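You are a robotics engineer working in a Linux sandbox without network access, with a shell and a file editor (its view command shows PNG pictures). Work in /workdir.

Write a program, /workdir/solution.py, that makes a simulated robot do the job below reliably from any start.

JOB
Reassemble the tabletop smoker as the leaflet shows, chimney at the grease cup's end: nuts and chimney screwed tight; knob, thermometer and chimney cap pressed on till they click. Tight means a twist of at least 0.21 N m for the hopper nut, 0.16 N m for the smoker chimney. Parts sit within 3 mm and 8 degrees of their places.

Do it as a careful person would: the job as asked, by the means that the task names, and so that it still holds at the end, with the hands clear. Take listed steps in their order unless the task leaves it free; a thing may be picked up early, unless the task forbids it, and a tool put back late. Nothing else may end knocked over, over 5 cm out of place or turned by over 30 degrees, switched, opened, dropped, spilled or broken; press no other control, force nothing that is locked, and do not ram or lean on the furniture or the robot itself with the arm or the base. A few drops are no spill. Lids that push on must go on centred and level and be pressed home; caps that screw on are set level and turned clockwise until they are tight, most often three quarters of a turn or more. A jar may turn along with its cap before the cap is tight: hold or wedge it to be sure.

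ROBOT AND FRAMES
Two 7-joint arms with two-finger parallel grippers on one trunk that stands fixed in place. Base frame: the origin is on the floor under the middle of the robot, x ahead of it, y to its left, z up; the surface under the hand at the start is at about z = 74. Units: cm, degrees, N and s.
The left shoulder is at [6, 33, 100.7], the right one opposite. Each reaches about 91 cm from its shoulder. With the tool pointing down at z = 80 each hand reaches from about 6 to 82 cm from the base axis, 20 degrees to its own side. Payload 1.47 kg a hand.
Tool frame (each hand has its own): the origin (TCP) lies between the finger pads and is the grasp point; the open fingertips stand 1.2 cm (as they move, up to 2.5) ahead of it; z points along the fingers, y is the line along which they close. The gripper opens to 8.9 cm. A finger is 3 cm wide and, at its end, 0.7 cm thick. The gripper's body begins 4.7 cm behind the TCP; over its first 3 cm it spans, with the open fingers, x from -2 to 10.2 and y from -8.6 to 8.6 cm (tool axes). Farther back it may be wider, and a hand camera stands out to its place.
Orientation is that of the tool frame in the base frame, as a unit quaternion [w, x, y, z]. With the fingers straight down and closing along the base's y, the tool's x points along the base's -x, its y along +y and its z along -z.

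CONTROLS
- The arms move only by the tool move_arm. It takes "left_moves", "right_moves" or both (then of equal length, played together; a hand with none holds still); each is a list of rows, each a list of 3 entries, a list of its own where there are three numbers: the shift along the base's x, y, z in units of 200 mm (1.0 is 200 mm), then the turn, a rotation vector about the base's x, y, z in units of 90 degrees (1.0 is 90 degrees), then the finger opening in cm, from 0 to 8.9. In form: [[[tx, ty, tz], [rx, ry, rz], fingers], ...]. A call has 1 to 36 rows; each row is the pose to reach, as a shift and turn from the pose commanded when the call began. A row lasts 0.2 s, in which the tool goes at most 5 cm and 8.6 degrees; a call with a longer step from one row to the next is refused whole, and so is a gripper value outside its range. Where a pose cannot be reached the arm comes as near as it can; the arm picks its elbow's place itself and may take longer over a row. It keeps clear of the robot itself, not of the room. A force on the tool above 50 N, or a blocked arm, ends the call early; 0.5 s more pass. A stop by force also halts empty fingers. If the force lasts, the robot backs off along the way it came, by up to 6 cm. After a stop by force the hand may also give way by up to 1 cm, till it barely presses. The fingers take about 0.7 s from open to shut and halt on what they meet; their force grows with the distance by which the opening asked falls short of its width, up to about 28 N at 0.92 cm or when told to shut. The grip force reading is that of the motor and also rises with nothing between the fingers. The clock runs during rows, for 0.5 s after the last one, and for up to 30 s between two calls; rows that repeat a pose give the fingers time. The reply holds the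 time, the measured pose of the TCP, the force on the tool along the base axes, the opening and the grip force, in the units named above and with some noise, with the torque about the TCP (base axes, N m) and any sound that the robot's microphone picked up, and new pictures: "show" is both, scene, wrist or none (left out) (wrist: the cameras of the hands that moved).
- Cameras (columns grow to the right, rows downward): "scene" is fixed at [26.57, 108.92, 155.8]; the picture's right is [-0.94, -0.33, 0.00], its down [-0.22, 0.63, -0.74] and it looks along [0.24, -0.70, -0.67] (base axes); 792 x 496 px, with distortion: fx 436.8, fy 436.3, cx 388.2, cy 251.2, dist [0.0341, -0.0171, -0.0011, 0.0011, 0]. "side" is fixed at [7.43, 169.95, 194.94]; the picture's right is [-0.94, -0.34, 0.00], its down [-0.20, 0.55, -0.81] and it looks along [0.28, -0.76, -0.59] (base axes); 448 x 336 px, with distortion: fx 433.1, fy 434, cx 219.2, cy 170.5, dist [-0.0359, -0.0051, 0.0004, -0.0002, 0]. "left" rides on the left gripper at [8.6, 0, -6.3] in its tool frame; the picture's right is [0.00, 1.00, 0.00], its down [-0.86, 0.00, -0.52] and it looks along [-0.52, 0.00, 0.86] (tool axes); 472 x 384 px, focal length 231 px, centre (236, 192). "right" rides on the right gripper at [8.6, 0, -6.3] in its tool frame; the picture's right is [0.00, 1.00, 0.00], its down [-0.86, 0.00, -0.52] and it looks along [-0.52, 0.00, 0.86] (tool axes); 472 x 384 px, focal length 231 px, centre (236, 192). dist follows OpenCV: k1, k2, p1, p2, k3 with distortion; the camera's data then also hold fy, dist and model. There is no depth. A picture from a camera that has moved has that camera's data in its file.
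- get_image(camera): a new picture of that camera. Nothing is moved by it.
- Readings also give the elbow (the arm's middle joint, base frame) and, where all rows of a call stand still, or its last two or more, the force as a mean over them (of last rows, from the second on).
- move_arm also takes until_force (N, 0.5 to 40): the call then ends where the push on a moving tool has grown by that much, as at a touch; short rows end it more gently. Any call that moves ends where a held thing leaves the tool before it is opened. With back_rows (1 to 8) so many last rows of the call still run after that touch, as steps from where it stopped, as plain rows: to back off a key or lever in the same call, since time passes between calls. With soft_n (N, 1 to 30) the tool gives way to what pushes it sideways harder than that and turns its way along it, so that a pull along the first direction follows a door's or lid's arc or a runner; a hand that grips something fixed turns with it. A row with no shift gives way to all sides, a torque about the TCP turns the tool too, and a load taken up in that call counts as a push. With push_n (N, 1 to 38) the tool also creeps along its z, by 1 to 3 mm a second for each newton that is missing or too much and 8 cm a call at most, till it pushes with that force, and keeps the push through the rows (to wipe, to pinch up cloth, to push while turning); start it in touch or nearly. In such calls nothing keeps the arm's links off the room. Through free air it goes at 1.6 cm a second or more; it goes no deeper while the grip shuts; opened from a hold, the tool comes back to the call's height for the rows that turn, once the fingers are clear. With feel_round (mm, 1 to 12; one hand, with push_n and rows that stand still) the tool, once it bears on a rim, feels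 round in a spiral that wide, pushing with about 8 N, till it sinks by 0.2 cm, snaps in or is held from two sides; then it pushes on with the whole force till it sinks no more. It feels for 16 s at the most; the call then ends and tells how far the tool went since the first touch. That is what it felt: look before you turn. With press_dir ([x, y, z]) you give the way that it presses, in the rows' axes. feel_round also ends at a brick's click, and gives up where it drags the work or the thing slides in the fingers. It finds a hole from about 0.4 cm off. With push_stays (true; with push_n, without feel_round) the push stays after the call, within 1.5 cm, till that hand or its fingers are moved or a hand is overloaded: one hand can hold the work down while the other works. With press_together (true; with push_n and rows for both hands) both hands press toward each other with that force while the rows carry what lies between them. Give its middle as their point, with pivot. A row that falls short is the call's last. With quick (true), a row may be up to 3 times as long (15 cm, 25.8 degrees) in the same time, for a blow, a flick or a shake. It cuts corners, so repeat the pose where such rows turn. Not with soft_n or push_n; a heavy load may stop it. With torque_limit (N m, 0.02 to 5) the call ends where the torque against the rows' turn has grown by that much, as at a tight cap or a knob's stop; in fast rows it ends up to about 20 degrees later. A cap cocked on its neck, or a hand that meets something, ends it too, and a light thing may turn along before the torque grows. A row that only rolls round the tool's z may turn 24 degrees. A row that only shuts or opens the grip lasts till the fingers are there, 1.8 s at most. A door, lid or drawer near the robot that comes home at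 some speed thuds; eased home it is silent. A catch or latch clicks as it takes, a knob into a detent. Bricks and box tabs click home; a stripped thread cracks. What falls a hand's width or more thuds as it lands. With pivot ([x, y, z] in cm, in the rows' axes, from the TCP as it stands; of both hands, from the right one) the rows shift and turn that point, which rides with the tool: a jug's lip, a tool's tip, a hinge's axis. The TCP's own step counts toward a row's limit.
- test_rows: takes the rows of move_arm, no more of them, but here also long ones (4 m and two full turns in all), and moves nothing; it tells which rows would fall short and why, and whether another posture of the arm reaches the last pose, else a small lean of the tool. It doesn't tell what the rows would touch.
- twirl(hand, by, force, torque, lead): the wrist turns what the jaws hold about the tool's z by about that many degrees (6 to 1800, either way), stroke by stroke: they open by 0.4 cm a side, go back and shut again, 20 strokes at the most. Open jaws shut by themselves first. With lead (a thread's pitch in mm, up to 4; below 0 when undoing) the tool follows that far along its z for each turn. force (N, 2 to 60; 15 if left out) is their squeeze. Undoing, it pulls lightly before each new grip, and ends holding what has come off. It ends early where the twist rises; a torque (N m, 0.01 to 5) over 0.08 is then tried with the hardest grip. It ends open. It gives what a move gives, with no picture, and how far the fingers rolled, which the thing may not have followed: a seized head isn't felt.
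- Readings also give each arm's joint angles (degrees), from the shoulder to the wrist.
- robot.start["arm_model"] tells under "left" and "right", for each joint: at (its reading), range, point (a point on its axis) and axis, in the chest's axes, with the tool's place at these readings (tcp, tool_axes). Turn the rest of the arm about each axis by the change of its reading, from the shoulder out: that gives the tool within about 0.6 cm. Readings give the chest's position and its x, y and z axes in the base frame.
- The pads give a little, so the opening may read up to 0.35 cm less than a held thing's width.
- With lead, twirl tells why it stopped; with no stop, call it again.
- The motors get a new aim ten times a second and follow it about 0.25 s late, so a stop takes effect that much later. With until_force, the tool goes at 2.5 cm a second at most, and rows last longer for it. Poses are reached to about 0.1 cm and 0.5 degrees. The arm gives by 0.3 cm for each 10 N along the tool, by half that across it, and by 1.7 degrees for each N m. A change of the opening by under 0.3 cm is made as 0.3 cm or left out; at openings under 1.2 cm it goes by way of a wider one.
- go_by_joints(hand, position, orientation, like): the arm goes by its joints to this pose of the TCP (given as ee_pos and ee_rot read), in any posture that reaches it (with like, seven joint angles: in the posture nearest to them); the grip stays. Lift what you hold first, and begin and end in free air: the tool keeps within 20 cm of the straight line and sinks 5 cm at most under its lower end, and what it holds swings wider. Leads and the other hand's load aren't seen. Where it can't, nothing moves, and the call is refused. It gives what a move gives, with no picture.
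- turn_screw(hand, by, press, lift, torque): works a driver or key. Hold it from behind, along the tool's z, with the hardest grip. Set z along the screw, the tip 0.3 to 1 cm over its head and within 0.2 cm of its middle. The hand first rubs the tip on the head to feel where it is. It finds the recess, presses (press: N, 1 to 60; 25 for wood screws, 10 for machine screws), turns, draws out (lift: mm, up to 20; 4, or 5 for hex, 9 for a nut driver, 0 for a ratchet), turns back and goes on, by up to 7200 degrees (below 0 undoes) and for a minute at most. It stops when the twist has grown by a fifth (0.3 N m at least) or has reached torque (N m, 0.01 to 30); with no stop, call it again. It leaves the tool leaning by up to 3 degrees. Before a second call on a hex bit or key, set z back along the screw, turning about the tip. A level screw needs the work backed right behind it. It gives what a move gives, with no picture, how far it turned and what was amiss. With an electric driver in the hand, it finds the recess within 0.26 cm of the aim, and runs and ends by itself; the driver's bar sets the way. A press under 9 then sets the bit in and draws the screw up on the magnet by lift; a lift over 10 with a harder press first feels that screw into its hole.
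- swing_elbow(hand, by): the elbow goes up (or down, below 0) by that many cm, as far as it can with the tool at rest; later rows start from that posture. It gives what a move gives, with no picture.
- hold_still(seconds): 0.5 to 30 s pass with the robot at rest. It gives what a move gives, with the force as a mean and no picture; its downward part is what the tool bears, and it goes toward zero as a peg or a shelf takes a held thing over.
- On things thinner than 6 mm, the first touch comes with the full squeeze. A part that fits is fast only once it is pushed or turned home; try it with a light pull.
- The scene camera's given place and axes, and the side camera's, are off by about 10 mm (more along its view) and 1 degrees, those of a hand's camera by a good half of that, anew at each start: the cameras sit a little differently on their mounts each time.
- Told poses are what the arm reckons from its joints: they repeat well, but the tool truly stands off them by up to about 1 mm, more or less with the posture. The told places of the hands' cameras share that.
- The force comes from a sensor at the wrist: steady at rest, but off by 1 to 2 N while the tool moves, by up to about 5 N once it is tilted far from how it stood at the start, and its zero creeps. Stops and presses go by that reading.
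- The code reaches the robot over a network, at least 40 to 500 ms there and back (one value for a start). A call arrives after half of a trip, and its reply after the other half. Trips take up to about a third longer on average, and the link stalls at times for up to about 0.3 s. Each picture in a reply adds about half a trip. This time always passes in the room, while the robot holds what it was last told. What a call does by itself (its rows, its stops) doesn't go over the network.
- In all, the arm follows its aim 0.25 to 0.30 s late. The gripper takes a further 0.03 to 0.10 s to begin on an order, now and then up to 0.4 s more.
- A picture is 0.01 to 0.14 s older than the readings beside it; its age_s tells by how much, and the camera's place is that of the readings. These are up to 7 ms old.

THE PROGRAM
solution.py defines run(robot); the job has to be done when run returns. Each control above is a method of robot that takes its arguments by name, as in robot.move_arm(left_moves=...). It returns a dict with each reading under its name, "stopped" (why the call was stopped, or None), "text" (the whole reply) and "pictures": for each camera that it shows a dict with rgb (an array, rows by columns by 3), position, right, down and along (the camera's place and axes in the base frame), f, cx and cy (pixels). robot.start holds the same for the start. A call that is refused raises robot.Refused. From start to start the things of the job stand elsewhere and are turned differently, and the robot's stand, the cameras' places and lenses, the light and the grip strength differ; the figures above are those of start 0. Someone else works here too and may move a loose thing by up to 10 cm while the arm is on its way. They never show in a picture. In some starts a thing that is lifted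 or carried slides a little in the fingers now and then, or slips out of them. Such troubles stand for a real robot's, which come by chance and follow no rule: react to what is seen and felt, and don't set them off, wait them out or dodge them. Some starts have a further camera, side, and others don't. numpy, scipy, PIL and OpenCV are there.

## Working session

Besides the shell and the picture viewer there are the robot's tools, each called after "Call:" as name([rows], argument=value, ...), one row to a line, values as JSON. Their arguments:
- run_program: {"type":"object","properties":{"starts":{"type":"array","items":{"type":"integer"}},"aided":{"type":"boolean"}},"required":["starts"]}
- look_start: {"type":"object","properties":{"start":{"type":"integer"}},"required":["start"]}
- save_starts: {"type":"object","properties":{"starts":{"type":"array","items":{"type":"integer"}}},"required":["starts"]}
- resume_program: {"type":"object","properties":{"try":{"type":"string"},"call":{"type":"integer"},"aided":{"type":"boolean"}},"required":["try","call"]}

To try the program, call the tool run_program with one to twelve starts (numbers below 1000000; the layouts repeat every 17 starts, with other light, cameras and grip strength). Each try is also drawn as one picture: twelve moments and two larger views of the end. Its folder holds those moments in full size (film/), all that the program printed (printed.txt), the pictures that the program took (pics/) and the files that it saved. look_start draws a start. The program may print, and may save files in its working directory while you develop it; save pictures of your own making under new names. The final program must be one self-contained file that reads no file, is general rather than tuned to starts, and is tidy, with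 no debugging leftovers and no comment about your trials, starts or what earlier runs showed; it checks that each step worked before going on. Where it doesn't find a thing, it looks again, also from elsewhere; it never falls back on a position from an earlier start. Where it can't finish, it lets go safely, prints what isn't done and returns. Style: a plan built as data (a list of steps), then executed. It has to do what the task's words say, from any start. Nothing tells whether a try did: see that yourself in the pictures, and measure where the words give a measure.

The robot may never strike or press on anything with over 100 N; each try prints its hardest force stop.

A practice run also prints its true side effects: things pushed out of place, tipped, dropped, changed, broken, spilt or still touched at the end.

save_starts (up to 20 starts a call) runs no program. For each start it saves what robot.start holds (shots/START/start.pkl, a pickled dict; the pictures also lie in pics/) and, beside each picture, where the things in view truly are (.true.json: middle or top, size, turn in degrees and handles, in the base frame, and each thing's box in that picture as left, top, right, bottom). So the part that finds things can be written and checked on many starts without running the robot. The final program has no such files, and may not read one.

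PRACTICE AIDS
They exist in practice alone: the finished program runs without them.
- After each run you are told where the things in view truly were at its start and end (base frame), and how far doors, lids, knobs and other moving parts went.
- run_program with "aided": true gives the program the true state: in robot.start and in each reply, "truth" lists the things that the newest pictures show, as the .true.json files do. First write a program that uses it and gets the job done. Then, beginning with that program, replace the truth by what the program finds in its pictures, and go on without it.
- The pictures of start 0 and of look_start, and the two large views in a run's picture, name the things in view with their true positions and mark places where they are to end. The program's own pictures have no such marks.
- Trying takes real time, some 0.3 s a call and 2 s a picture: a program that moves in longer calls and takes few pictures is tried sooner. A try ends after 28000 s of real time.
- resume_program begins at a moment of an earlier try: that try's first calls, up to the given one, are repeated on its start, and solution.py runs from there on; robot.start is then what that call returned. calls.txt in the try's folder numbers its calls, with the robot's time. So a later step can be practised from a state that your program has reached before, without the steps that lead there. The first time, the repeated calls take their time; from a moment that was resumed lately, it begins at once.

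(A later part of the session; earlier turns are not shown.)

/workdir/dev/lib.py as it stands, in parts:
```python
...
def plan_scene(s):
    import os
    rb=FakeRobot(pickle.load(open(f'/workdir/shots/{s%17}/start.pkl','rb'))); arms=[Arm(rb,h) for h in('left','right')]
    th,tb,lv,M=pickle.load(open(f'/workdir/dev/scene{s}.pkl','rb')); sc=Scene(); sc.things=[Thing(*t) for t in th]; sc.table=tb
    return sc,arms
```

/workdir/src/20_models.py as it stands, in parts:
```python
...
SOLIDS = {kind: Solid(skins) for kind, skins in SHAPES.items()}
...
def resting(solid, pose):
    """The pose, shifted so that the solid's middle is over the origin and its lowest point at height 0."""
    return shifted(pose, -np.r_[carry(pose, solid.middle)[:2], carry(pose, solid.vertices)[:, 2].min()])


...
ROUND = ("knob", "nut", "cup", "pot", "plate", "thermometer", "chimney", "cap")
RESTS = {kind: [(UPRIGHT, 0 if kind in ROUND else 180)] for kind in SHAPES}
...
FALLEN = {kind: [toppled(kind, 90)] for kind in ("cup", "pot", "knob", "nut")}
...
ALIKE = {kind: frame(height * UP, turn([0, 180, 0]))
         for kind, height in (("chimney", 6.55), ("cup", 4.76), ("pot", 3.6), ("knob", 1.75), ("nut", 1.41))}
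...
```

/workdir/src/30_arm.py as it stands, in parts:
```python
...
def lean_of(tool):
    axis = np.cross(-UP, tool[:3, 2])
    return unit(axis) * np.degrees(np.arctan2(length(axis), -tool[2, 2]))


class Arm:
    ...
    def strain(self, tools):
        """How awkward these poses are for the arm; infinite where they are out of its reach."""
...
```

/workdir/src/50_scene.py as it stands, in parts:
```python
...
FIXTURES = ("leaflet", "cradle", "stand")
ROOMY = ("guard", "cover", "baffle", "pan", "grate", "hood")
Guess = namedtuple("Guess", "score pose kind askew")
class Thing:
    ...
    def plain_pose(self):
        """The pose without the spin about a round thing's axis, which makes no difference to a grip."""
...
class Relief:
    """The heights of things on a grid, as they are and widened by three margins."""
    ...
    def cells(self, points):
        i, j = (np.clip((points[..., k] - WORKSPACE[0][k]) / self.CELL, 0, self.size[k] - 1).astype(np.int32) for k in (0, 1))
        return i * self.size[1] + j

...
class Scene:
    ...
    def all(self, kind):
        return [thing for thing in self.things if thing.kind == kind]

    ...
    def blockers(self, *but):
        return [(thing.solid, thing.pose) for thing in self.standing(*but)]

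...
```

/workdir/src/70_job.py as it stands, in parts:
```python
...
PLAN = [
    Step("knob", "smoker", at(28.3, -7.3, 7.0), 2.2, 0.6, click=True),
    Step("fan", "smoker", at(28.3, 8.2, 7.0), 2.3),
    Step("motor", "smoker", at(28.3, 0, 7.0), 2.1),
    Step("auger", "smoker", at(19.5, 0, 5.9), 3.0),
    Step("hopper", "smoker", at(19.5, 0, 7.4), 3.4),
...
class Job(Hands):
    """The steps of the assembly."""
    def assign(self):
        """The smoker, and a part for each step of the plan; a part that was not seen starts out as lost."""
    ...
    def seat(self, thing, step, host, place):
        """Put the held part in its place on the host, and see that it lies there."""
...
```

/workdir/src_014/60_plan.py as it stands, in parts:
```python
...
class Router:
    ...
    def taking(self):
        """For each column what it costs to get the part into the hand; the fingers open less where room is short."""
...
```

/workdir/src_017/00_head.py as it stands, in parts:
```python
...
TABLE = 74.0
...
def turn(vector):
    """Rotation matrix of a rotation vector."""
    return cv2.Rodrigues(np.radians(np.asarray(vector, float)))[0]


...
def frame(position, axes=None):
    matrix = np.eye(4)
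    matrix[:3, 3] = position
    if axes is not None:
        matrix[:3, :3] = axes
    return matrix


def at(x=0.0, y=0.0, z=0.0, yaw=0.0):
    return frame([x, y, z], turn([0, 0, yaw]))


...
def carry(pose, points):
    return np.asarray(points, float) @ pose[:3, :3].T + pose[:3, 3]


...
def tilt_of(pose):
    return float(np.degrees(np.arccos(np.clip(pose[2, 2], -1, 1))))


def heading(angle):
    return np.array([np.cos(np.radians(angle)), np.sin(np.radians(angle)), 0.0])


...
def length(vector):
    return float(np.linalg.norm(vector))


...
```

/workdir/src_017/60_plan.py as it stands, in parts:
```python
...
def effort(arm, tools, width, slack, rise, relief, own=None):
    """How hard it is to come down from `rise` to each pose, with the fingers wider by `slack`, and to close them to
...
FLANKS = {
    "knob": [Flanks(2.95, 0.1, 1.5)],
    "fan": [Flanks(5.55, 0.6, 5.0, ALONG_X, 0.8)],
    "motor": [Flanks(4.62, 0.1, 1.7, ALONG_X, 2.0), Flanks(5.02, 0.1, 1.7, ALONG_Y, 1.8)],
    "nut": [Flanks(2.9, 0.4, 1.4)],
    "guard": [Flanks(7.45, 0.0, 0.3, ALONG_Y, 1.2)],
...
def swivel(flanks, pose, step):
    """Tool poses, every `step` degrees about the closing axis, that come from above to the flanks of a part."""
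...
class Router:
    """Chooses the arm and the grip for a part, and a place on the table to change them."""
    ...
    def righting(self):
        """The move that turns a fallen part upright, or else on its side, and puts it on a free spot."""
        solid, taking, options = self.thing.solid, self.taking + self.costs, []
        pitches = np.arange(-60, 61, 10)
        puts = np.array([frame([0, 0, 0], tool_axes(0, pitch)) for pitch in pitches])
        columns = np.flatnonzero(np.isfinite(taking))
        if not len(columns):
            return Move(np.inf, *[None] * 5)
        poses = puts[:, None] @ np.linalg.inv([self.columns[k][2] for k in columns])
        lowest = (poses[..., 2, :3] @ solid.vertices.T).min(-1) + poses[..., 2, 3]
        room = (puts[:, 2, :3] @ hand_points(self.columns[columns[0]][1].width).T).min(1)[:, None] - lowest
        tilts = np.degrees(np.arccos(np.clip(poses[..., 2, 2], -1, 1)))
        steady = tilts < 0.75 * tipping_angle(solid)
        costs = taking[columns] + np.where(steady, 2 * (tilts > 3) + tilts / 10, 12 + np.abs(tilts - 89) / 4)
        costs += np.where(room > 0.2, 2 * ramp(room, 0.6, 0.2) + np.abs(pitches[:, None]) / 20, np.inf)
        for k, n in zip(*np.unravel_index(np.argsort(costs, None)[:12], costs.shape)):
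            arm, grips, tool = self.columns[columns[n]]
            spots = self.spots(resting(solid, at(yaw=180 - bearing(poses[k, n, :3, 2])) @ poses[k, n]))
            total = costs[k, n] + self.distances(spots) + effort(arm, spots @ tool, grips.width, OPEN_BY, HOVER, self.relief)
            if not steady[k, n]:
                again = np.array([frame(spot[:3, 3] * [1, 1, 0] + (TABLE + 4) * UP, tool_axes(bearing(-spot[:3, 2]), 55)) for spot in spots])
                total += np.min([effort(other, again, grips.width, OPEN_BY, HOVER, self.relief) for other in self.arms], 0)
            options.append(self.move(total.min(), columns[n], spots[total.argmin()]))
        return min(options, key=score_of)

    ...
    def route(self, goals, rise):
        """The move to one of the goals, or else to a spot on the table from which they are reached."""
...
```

```bash
cd /workdir; export OMP_NUM_THREADS=1 OPENBLAS_NUM_THREADS=1; python - <<'E'
from tools.ed import *
sub('60_plan.py','''        """The move that turns a fallen part upright, or else on its side, and puts it on a free spot."""''','''        """The move that puts a fallen part on a free spot: upright, or else on its side, or else as it is."""''')
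sub('60_plan.py','''        costs = taking[columns] + np.where(steady, 2 * (tilts > 3) + tilts / 10, 12 + np.abs(tilts - 89) / 4)
''','''        side = min([89] + [tilt_of(rest) + 8 for rest, _ in FALLEN.get(self.thing.kind, [])])
        halfway = np.minimum(12 + np.abs(tilts - side) / 2, 22 + np.abs(tilts - tilt_of(self.thing.pose)))
        costs = taking[columns] + np.where(steady, 2 * (tilts > 3) + tilts / 10, halfway)
''')
sub('50_scene.py','''ROOMY = ("guard", "cover", "baffle", "pan", "grate", "hood")''','''ROOMY = ("guard", "cover", "baffle", "pan", "grate")''')
E
cat > dev/fall.py <<'E'
from dev.lib import *
import sys
from scipy.spatial import ConvexHull
def settle(kind,pose):
    S=SOLIDS[kind]; com=S.dust.mean(0); V=S.vertices-com; R=pose[:3,:3].copy()
    h=lambda R:-(V@R[2]).min()
    for st in (2,.5):
        for _ in range(300):
            c=[turn(st*heading(a))@R for a in range(0,360,20)]; b=min(c,key=h)
            if h(b)>h(R)-(2e-3*st if kind in ROUND else 1e-6): break
            R=b
    p=frame([0,0,0],R); return at(*carry(pose,S.middle)[:2],TABLE)@resting(S,p)
def do(s,kinds):
    rng=np.random.default_rng(s)
    sc,arms=plan_scene(s); job=Job.__new__(Job); job.scene=sc; job.arms=arms; parts=job.assign(); sm=sc.all('smoker')[0].pose[:2,3]
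    for step,th in zip(PLAN,parts):
        kind=step.kind; host=sc.all(step.host)[0]
        goals=[host.pose@step.seat@at(yaw=a) for a in range(0,360,20 if kind in ROUND else RESTS[kind][0][1])]
        rests=[r for r,_ in FALLEN.get(kind,[])]+([resting(th.solid,ALIKE[kind])] if kind in('cup','pot','knob','nut','chimney') else [])
        for rest in rests if not kinds or kind in kinds else []:
            rel=Relief(sc.blockers(th))
            for _ in range(999):
                xy=sm+rng.uniform([-22,-42],[18,30]); p=at(*xy,TABLE,rng.uniform(0,360))@rest
                if rel.maps[1][rel.cells(carry(p,th.solid.dust[::20]))].max()<=TABLE: break
            th.pose=p; txt='%d %s %.0f at %s:'%(s,kind,tilt_of(p),(xy-sm).round()); t=time.time()
            for hop in range(5):
                m=Router(sc,arms,th).route(goals,step.rise)
                if np.isinf(m.cost): txt+=' FAIL-take'; break
                t0=length(lean_of(th.plain_pose@m.grip)); c=m.cost
                th.holder,th.pinch,th.grip=m.arm,m.pinch,m.grip
                m=Router(sc,arms,th).route(goals,step.rise); th.holder=None
                if np.isinf(m.cost): txt+=' FAIL-put'; break
                txt+=' %s%.0f/%.0f(%.0f)'%(m.arm.side[0],t0,length(lean_of(m.goal@m.grip)),c)
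                if any(m.goal is g for g in goals): break
                th.pose=settle(kind,m.goal); txt+='>%.0f>%.0f'%(tilt_of(m.goal),tilt_of(th.pose))
            else: txt+=' FAIL-loop'
            print(txt,'%.0fs'%(time.time()-t),flush=True)
        th.pose=goals[0]
for s in sys.argv[1].split(','): do(int(s),sys.argv[2:])
E
ls dev/scene*.pkl | tr '\n' ' '; timeout 560 python -m dev.fall 34,40 > /tmp/a 2>&1 & timeout 560 python -m dev.fall 47,36 > /tmp/b 2>&1; wait; cat /tmp/a /tmp/b | sort -s -k2,3
```

```text
dev/scene0.pkl dev/scene1.pkl dev/scene10.pkl dev/scene11.pkl dev/scene12.pkl dev/scene13.pkl dev/scene14.pkl dev/scene15.pkl dev/scene16.pkl dev/scene2.pkl dev/scene3.pkl dev/scene34.pkl dev/scene36.pkl dev/scene37.pkl dev/scene39.pkl dev/scene4.pkl dev/scene40.pkl dev/scene41.pkl dev/scene42.pkl dev/scene45.pkl dev/scene46.pkl dev/scene47.pkl dev/scene49.pkl dev/scene5.pkl dev/scene50.pkl dev/scene6.pkl dev/scene7.pkl dev/scene8.pkl dev/scene9.pkl 34 baffle 90 at [-11. -36.]: r10/50(11)>30>0 l14/14(4) 1s
34 baffle 90 at [-13. -37.]: r38/50(14)>2>0 l14/14(4) 1s
40 baffle 90 at [-17.  28.]: l60/30(9)>0>0 l0/0(0) 1s
40 baffle 90 at [-21.  10.]: l40/50(11)>0>0 l0/0(0) 1s
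47 baffle 90 at [  2. -40.]: r60/30(7)>0>0 r0/0(2) 1s
47 baffle 90 at [-18.  26.]: l40/50(10)>0>0 l8/8(2) 1s
36 baffle 90 at [-17.  26.]: l38/50(8)>2>0 l0/0(0) 1s
36 baffle 90 at [-16. -39.]: r60/30(9)>0>0 l14/14(4) 1s
34 cap 126 at [10. 25.]: l26/50(16)>50>0 l0/0(0) 1s
40 cap 126 at [-18. -20.]: r50/30(14)>50>0 r30/30(4) 1s
47 cap 126 at [-20. -12.]: l24/60(19)>50>0 l0/0(0) 1s
36 cap 126 at [-2. 22.]: FAIL-take 0s
34 cap 180 at [ -3. -41.]: FAIL-take 1s
40 cap 180 at [-21. -12.]: FAIL-take 1s
47 cap 180 at [ -7. -40.]: FAIL-take 1s
36 cap 180 at [-13. -40.]: FAIL-take 1s
34 chimney 180 at [14. 16.]: FAIL-take 0s
40 chimney 180 at [ 9. 23.]: FAIL-take 1s
47 chimney 180 at [-17.  17.]: FAIL-take 1s
36 chimney 180 at [-16.   6.]: FAIL-take 1s
34 cup 180 at [-17.  25.]: FAIL-take 0s
40 cup 180 at [-18. -15.]: FAIL-take 1s
47 cup 180 at [-14.   8.]: FAIL-take 1s
36 cup 180 at [ 16. -33.]: FAIL-take 0s
34 cup 90 at [  5. -37.]: FAIL-take 0s
40 cup 90 at [-16. -19.]: l60/30(9)>0>0 l8/8(2) 1s
47 cup 90 at [-15. -17.]: r32/60(14)>2>0 l14/14(4) 2s
36 cup 90 at [ -3. -36.]: r16/60(15)>26>0 l30/30(4) 1s
34 fan 90 at [18. 24.]: FAIL-take 0s
40 fan 90 at [15.  0.]: FAIL-take 0s
47 fan 90 at [-15.  12.]: FAIL-take 0s
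36 fan 90 at [15.  7.]: FAIL-take 0s
34 guard 155 at [  1. -37.]: FAIL-take 0s
40 guard 155 at [-14. -39.]: FAIL-take 0s
47 guard 155 at [-17.  22.]: FAIL-take 0s
36 guard 155 at [-18.  -9.]: l55/40(18)>60>0 l20/20(3) 1s
34 hopper 41 at [15. 19.]: l5/46(4) 0s
40 hopper 41 at [16. 25.]: l41/0(3) 0s
47 hopper 41 at [10. 20.]: l1/40(3) 0s
36 hopper 41 at [-13. -41.]: r41/0(3) 0s
34 hopper 90 at [14. 20.]: FAIL-take 0s
40 hopper 90 at [17. 11.]: FAIL-take 0s
47 hopper 90 at [13. 19.]: FAIL-take 0s
36 hopper 90 at [-12. -38.]: FAIL-take 0s
34 knob 180 at [17. 24.]: FAIL-take 0s
40 knob 180 at [-13. -21.]: FAIL-take 0s
47 knob 180 at [-14.  20.]: FAIL-take 0s
36 knob 180 at [14. 25.]: FAIL-take 0s
34 knob 90 at [13. 23.]: l30/20(12)>40>0 l20/20(5) 1s
40 knob 90 at [-20.   8.]: FAIL-take 0s
47 knob 90 at [-18.  28.]: FAIL-take 0s
36 knob 90 at [-15. -13.]: FAIL-take 0s
34 motor 104 at [16. 25.]: FAIL-take 0s
40 motor 104 at [16. 26.]: l24/60(13)>20>0 l8/8(3) 1s
47 motor 104 at [13. 26.]: l14/60(14)>30>0 l0/0(0) 1s
36 motor 104 at [14. 11.]: FAIL-take 0s
34 motor 180 at [13. 11.]: FAIL-take 0s
40 motor 180 at [-12.  15.]: FAIL-take 0s
47 motor 180 at [-21.   3.]: FAIL-take 0s
36 motor 180 at [-15. -24.]: FAIL-take 0s
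34 motor 97 at [ 16. -14.]: l21/40(21)>36>0 r0/0(1) 1s
40 motor 97 at [18. 17.]: l7/60(13)>30>0 l8/8(3) 1s
47 motor 97 at [ 8. 27.]: l17/50(12)>30>0 l0/0(0) 1s
36 motor 97 at [13. -6.]: FAIL-take 0s
34 nut 180 at [-20.  22.]: FAIL-take 0s
34 nut 180 at [-11.  18.]: FAIL-take 0s
40 nut 180 at [ -9. -39.]: FAIL-take 0s
40 nut 180 at [-17.  12.]: FAIL-take 0s
47 nut 180 at [-14. -21.]: FAIL-take 4s
47 nut 180 at [-15. -33.]: FAIL-take 0s
36 nut 180 at [ -6. -36.]: FAIL-take 0s
36 nut 180 at [-20.   1.]: FAIL-take 0s
34 nut 90 at [-12.  21.]: l20/40(13)>30>0 l20/20(4) 1s
34 nut 90 at [15.  5.]: l11/50(22)>30>0 l8/8(4) 1s
40 nut 90 at [12.  1.]: FAIL-take 1s
40 nut 90 at [13. 13.]: l10/60(18)>20>0 r14/14(5) 1s
47 nut 90 at [ 16. -14.]: FAIL-take 0s
47 nut 90 at [ -4. -41.]: r60/0(11)>30>0 r0/0(1) 1s
36 nut 90 at [13. 12.]: FAIL-take 0s
36 nut 90 at [ -2. -41.]: r20/40(16)>30>0 r0/0(1) 1s
34 plate 118 at [-21.  -2.]: l20/60(15)>50>0 l0/0(4) 1s
40 plate 118 at [-14.   8.]: l48/20(20)>54>0 l0/0(4) 2s
47 plate 118 at [-19.  10.]: l61/10(13)>50>0 l0/0(4) 1s
36 plate 118 at [-14.   7.]: FAIL-take 0s
34 pot 180 at [ -7. -41.]: FAIL-take 1s
40 pot 180 at [-15.   1.]: FAIL-take 1s
47 pot 180 at [ 8. 18.]: FAIL-take 0s
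36 pot 180 at [-12. -37.]: FAIL-take 1s
34 pot 90 at [-15.  -1.]: l50/40(9)>0>0 l8/8(2) 1s
40 pot 90 at [14. 11.]: FAIL-take 0s
47 pot 90 at [-22.  -9.]: l38/50(8)>2>0 l0/0(2) 1s
36 pot 90 at [-10.  19.]: l0/50(13)>40>0 l8/8(2) 1s
34 thermometer 180 at [ -0. -42.]: FAIL-take 0s
40 thermometer 180 at [-15.   4.]: FAIL-take 0s
47 thermometer 180 at [ -8. -37.]: FAIL-take 0s
36 thermometer 180 at [ 2. 27.]: FAIL-take 0s
34 thermometer 57 at [-22. -11.]: l43/14(4) 0s
40 thermometer 57 at [ 4. 30.]: l22/35(4) 0s
47 thermometer 57 at [-21.  22.]: l37/20(4) 0s
36 thermometer 57 at [18. -2.]: FAIL-take 2s
```

```bash
cd /workdir; export OMP_NUM_THREADS=1 OPENBLAS_NUM_THREADS=1; cat > dev/t1.py <<'E'
from dev.lib import *
sc,arms=plan_scene(34)
sc.things=[t for t in sc.things if t.kind in('smoker','leaflet')]
for kind,rest in [('cup',resting(SOLIDS['cup'],ALIKE['cup'])),('thermometer',FALLEN['thermometer'][1][0]),('nut',resting(SOLIDS['nut'],ALIKE['nut'])),('fan',FALLEN['fan'][0][0]),('knob',FALLEN['knob'][0][0])]:
    t=Thing(kind,at(50,52,TABLE,30)@rest); sc.things.append(t)
    R=Router(sc,arms,t); f=np.isfinite(R.taking)
    print(kind,f.sum(),R.taking.min(),R.righting().cost)
    tl=np.array([t.plain_pose@c[2] for c in R.columns])[f]
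    if len(tl): print(np.unique(np.round([length(lean_of(x)) for x in tl]),return_counts=True))
    g=swivel(FLANKS[kind][0],t.plain_pose,10); tools=t.plain_pose@g.tools; a=arms[0]
    print(len(tools),np.isfinite(a.strain(tools)).sum(), np.isfinite(effort(a,tools,g.width,.7,1,R.relief)).sum(),np.isfinite(effort(a,tools,g.width,.7,1,R.relief,R.own)).sum())
    sc.things.pop()
E
python -m dev.t1
```

```text
cup 1500 0.008219816459488927 inf
(array([ 0., 10., 20., 30., 40.]), array([339, 530, 354, 244,  33]))
5382 4975 4147 4147
thermometer 282 0.008219816459488927 inf
(array([ 0., 10., 20., 30., 40., 50., 60.]), array([85, 68, 34, 34, 34, 15, 12]))
3510 3237 282 282
nut 85 0.676786710990739 inf
(array([0.]), array([85]))
3438 3170 85 85
fan 189 0.015825651960931827 8.20310680089082
(array([ 0., 10., 20., 30., 40., 50., 60.]), array([34, 46, 34, 30, 22, 12, 11]))
1106 489 189 189
knob 85 0.016233229145234115 11.663105984911148
(array([ 0., 10., 20., 30., 40., 50., 60.]), array([15, 24, 16, 12, 10,  4,  4]))
370 171 85 85
```

```bash
cd /workdir; wc -l src/*.py dev/*.py; cat src/00_head.py src/10_mesh.py
```

```text
   106 src/00_head.py
   124 src/10_mesh.py
   162 src/20_models.py
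   154 src/30_arm.py
   357 src/40_see.py
   350 src/50_scene.py
   343 src/60_plan.py
   519 src/70_job.py
    22 dev/det.py
    19 dev/det2.py
    12 dev/e1.py
    22 dev/e2.py
    39 dev/fall.py
    13 dev/fing.py
    87 dev/lib.py
    45 dev/lib0.py
    47 dev/log.py
    53 dev/m_parts.py
    33 dev/m_smoker.py
    31 dev/opt.py
    46 dev/pfit.py
    28 dev/plan.py
    14 dev/plot.py
    11 dev/t.py
    12 dev/t1.py
    15 dev/t2.py
     9 dev/t3.py
    17 dev/top.py
    58 dev/x1.py
    21 dev/x2.py
    17 dev/x3.py
  2786 total
"""Reassemble the tabletop smoker with two arms and their wrist cameras.

Lengths are in cm, angles in degrees, poses are 4 x 4 matrices in the base frame.
"""
import contextlib
import itertools
from collections import namedtuple

import cv2
import numpy as np
from scipy.optimize import least_squares
from scipy.spatial.transform import Rotation

UP = np.array([0.0, 0.0, 1.0])
TABLE = 74.0


class Trouble(Exception):
    """A step did not come out as it should."""


# ---------------------------------------------------------------- poses

def turn(vector):
    """Rotation matrix of a rotation vector."""
    return cv2.Rodrigues(np.radians(np.asarray(vector, float)))[0]


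def turn_vector(matrix):
    return Rotation.from_matrix(matrix).as_rotvec(degrees=True)


def frame(position, axes=None):
    matrix = np.eye(4)
    matrix[:3, 3] = position
    if axes is not None:
        matrix[:3, :3] = axes
    return matrix


def at(x=0.0, y=0.0, z=0.0, yaw=0.0):
    return frame([x, y, z], turn([0, 0, yaw]))


def inverse(pose):
    return frame(-pose[:3, :3].T @ pose[:3, 3], pose[:3, :3].T)


def carry(pose, points):
    return np.asarray(points, float) @ pose[:3, :3].T + pose[:3, 3]


def shifted(pose, shift):
    return frame(pose[:3, 3] + shift, pose[:3, :3])


def nudged(pose, change):
    """The pose shifted by change[:3] and turned about its origin by change[3:]."""
    return frame(pose[:3, 3] + change[:3], turn(change[3:]) @ pose[:3, :3])


def turned_about(pose, point, angle):
    """The pose turned about the upright line through a point."""
    return at(*point, yaw=angle) @ at(*-point) @ pose


def turn_between(first, second):
    return turn_vector(second[:3, :3] @ first[:3, :3].T)


def close_to(first, second, distance, angle):
    return length(first[:3, 3] - second[:3, 3]) < distance and length(turn_between(first, second)) < angle


def bearing(vectors):
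    return np.degrees(np.arctan2(vectors[..., 1], vectors[..., 0]))


def yaw_of(pose):
    return bearing(pose[:3, 0])


def tilt_of(pose):
    return float(np.degrees(np.arccos(np.clip(pose[2, 2], -1, 1))))


def heading(angle):
    return np.array([np.cos(np.radians(angle)), np.sin(np.radians(angle)), 0.0])


def wrap(angle, period=360.0):
    return (angle + period / 2) % period - period / 2


def length(vector):
    return float(np.linalg.norm(vector))


def ramp(values, low, high):
    return np.clip((values - low) / (high - low), 0, 1)


def unit(vectors):
    return vectors / (np.linalg.norm(vectors, axis=-1, keepdims=True) + 1e-12)


# ---------------------------------------------------------------- solids

def outline(z, width, depth, radius=0.0):
    """A level rectangle with rounded corners."""
    corners = np.array([[1, 1], [-1, 1], [-1, -1], [1, -1]]) * [width / 2 - radius, depth / 2 - radius]
    steps = np.linspace(0, 90, 6) if radius else [0]
    return np.array([[x, y, z] + radius * heading(90 * k + a) for k, (x, y) in enumerate(corners) for a in steps])


def loft(colour, rings, place=None):
    """A skin over rings that follow one another; a ring shrunk to a point closes it."""
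    rings = np.array(rings)
    return [(colour, rings if place is None else carry(place, rings))]


def capped(rings):
    return [np.broadcast_to(rings[0].mean(0), rings[0].shape), *rings,
            np.broadcast_to(rings[-1].mean(0), rings[-1].shape)]


def lathe(colour, profile, place=None, sides=24):
    """A solid of revolution from (radius, z) pairs."""
    circle = np.array([heading(a) for a in np.arange(sides) * 360 / sides]) * (1 + 3.3 / sides ** 2)
    return loft(colour, [circle * radius + z * UP for radius, z in profile], place)


def rod(colour, radius, low, high, place=None):
    return lathe(colour, [(0, low), (radius, low), (radius, high), (0, high)], place, 24 if radius > 0.7 else 16)


def block(colour, width, depth, low, high, place=None, radius=0.0):
    return loft(colour, capped([outline(z, width, depth, radius) for z in (low, high)]), place)


def cushion(colour, width, depth, low, high, radius):
    """A block whose upright and upper edges are rounded."""
    rings = [outline(high - radius * (1 - sine), width - 2 * radius * (1 - cosine), depth - 2 * radius * (1 - cosine),
                     radius * cosine + 0.001) for cosine, sine, _ in map(heading, np.linspace(0, 90, 5))]
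    return loft(colour, capped([outline(low, width, depth, radius)] + rings))


def fence(colour, width, depth, wall, low, high, radius, place=None):
    """A rectangular wall, given by its outside."""
    inner = (width - 2 * wall, depth - 2 * wall, max(radius - wall, 0.05))
    return loft(colour, [outline(low, width, depth, radius), outline(high, width, depth, radius),
                         outline(high, *inner), outline(low, *inner)], place)


def pipe(colour, radius, path):
    """A round bar along a path in the x-z plane."""
    path = np.array([[x, 0, z] for x, z in path], float)
    along = unit(np.gradient(path, axis=0))
    circle = np.array([heading(a)[:2] for a in np.arange(16) * 22.5]) * radius
    return loft(colour, [p + circle @ [np.cross([0, 1, 0], t), [0, 1, 0]] for p, t in zip(path, along)])


class Solid:
    """A triangle mesh that tells which of its edges a camera sees."""

    def __init__(self, skins):
        vertices, faces, colours, edges, count = [], [], [], [], 0
        for colour, rings in skins:
            levels, n = rings.shape[:2]
            index = count + np.arange(levels * n).reshape(levels, n)
            after = np.roll(index, -1, 1)
            quad = len(faces) + np.arange((levels - 1) * n).reshape(levels - 1, n)
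            faces += np.stack([index[:-1], after[:-1], after[1:], index[1:]], -1).reshape(-1, 4).tolist()
            colours += [colour] * quad.size
            edges.append(np.stack([index[:-1], index[1:], quad, np.roll(quad, 1, 1)], -1).reshape(-1, 4))
            edges.append(np.stack([index[1:-1], after[1:-1], quad[:-1], quad[1:]], -1).reshape(-1, 4))
            vertices.append(rings.reshape(-1, 3))
            count += levels * n
        self.vertices = v = np.concatenate(vertices)
        faces, edges = np.array(faces), np.concatenate(edges)
        self.normals = unit(np.cross(v[faces[:, 2]] - v[faces[:, 0]], v[faces[:, 3]] - v[faces[:, 1]]))
        self.edges = edges[np.linalg.norm(v[edges[:, 0]] - v[edges[:, 1]], axis=1) > 1e-4]
        self.sharp = (self.normals[self.edges[:, 2]] * self.normals[self.edges[:, 3]]).sum(1) < 0.87
        triangles = np.concatenate([faces[:, :3], faces[:, [0, 2, 3]]])
        corners = v[triangles]
        area = np.linalg.norm(np.cross(corners[:, 1] - corners[:, 0], corners[:, 2] - corners[:, 0]), axis=1) / 2
        self.triangles, self.areas = triangles[area > 1e-5], area[area > 1e-5]
        self.colours = np.array(colours * 2)[area > 1e-5]
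        self.middle = (v.min(0) + v.max(0)) / 2
        self.radius = np.linalg.norm(v[:, :2], axis=1).max()
        self.bound = np.linalg.norm(v - self.middle, axis=1).max()
        self.probes = self.surface_points(60)[0]
        self.dust = self.surface_points(int(30 * area.sum()))[0].astype(np.float32)

    def hides(self, eye, points, slack=0.12):
        """Which points lie behind this solid as seen from the eye (all in the solid's frame)."""
        a, b, c = (self.vertices[self.triangles] - eye).transpose(1, 0, 2)
        volume = (a * np.cross(b, c)).sum(1)
        sides = [(np.cross(p, q) * np.sign(volume)[:, None]).T.astype(np.float32) for p, q in ((a, b), (b, c), (c, a))]
        rays = points - eye
        rays = (rays - slack * unit(rays)).astype(np.float32)
        u, v, w = (rays @ side for side in sides)
        return ((u > 0) & (v > 0) & (w > 0) & (u + v + w > np.abs(volume))).any(1)

    def contour(self, eye, spacing):
        """Points on the creases and silhouettes in view, as (first vertex, second vertex, share of the way)."""
        start, end = self.vertices[self.edges[:, 0]], self.vertices[self.edges[:, 1]]
        facing = [((eye - start) * self.normals[self.edges[:, k]]).sum(1) > 0 for k in (2, 3)]
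        shown = (facing[0] != facing[1]) | (self.sharp & facing[0])
        ends = np.cumsum(np.linalg.norm(end - start, axis=1) * shown)
        marks = np.arange(spacing / 2, ends[-1], spacing)
        which = np.searchsorted(ends, marks)
        share = 1 - (ends[which] - marks) / np.linalg.norm(end - start, axis=1)[which]
        points = start[which] + share[:, None] * (end - start)[which]
        seen = ~self.hides(eye, points + 0.03 * unit(sum(self.normals[self.edges[which, k]] for k in (2, 3))))
        return self.edges[which[seen], 0], self.edges[which[seen], 1], share[seen]

    def outline_points(self, eye, spacing):
        first, second, share = self.contour(eye, spacing)
        along = self.vertices[second] - self.vertices[first]
        return self.vertices[first] + share[:, None] * along, unit(along)

    def surface_points(self, count):
        """Evenly spread points on the surface, with their colours."""
        ends = np.cumsum(self.areas)
        k = np.arange(count) + 0.5
        which = np.searchsorted(ends, k / count * ends[-1])
        s, t = np.sqrt(k * 0.7548777 % 1)[:, None], (k * 0.5698403 % 1)[:, None]
        a, b, c = self.vertices[self.triangles[which]].transpose(1, 0, 2)
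        return a * (1 - s) + b * s * (1 - t) + c * s * t, self.colours[which]
```

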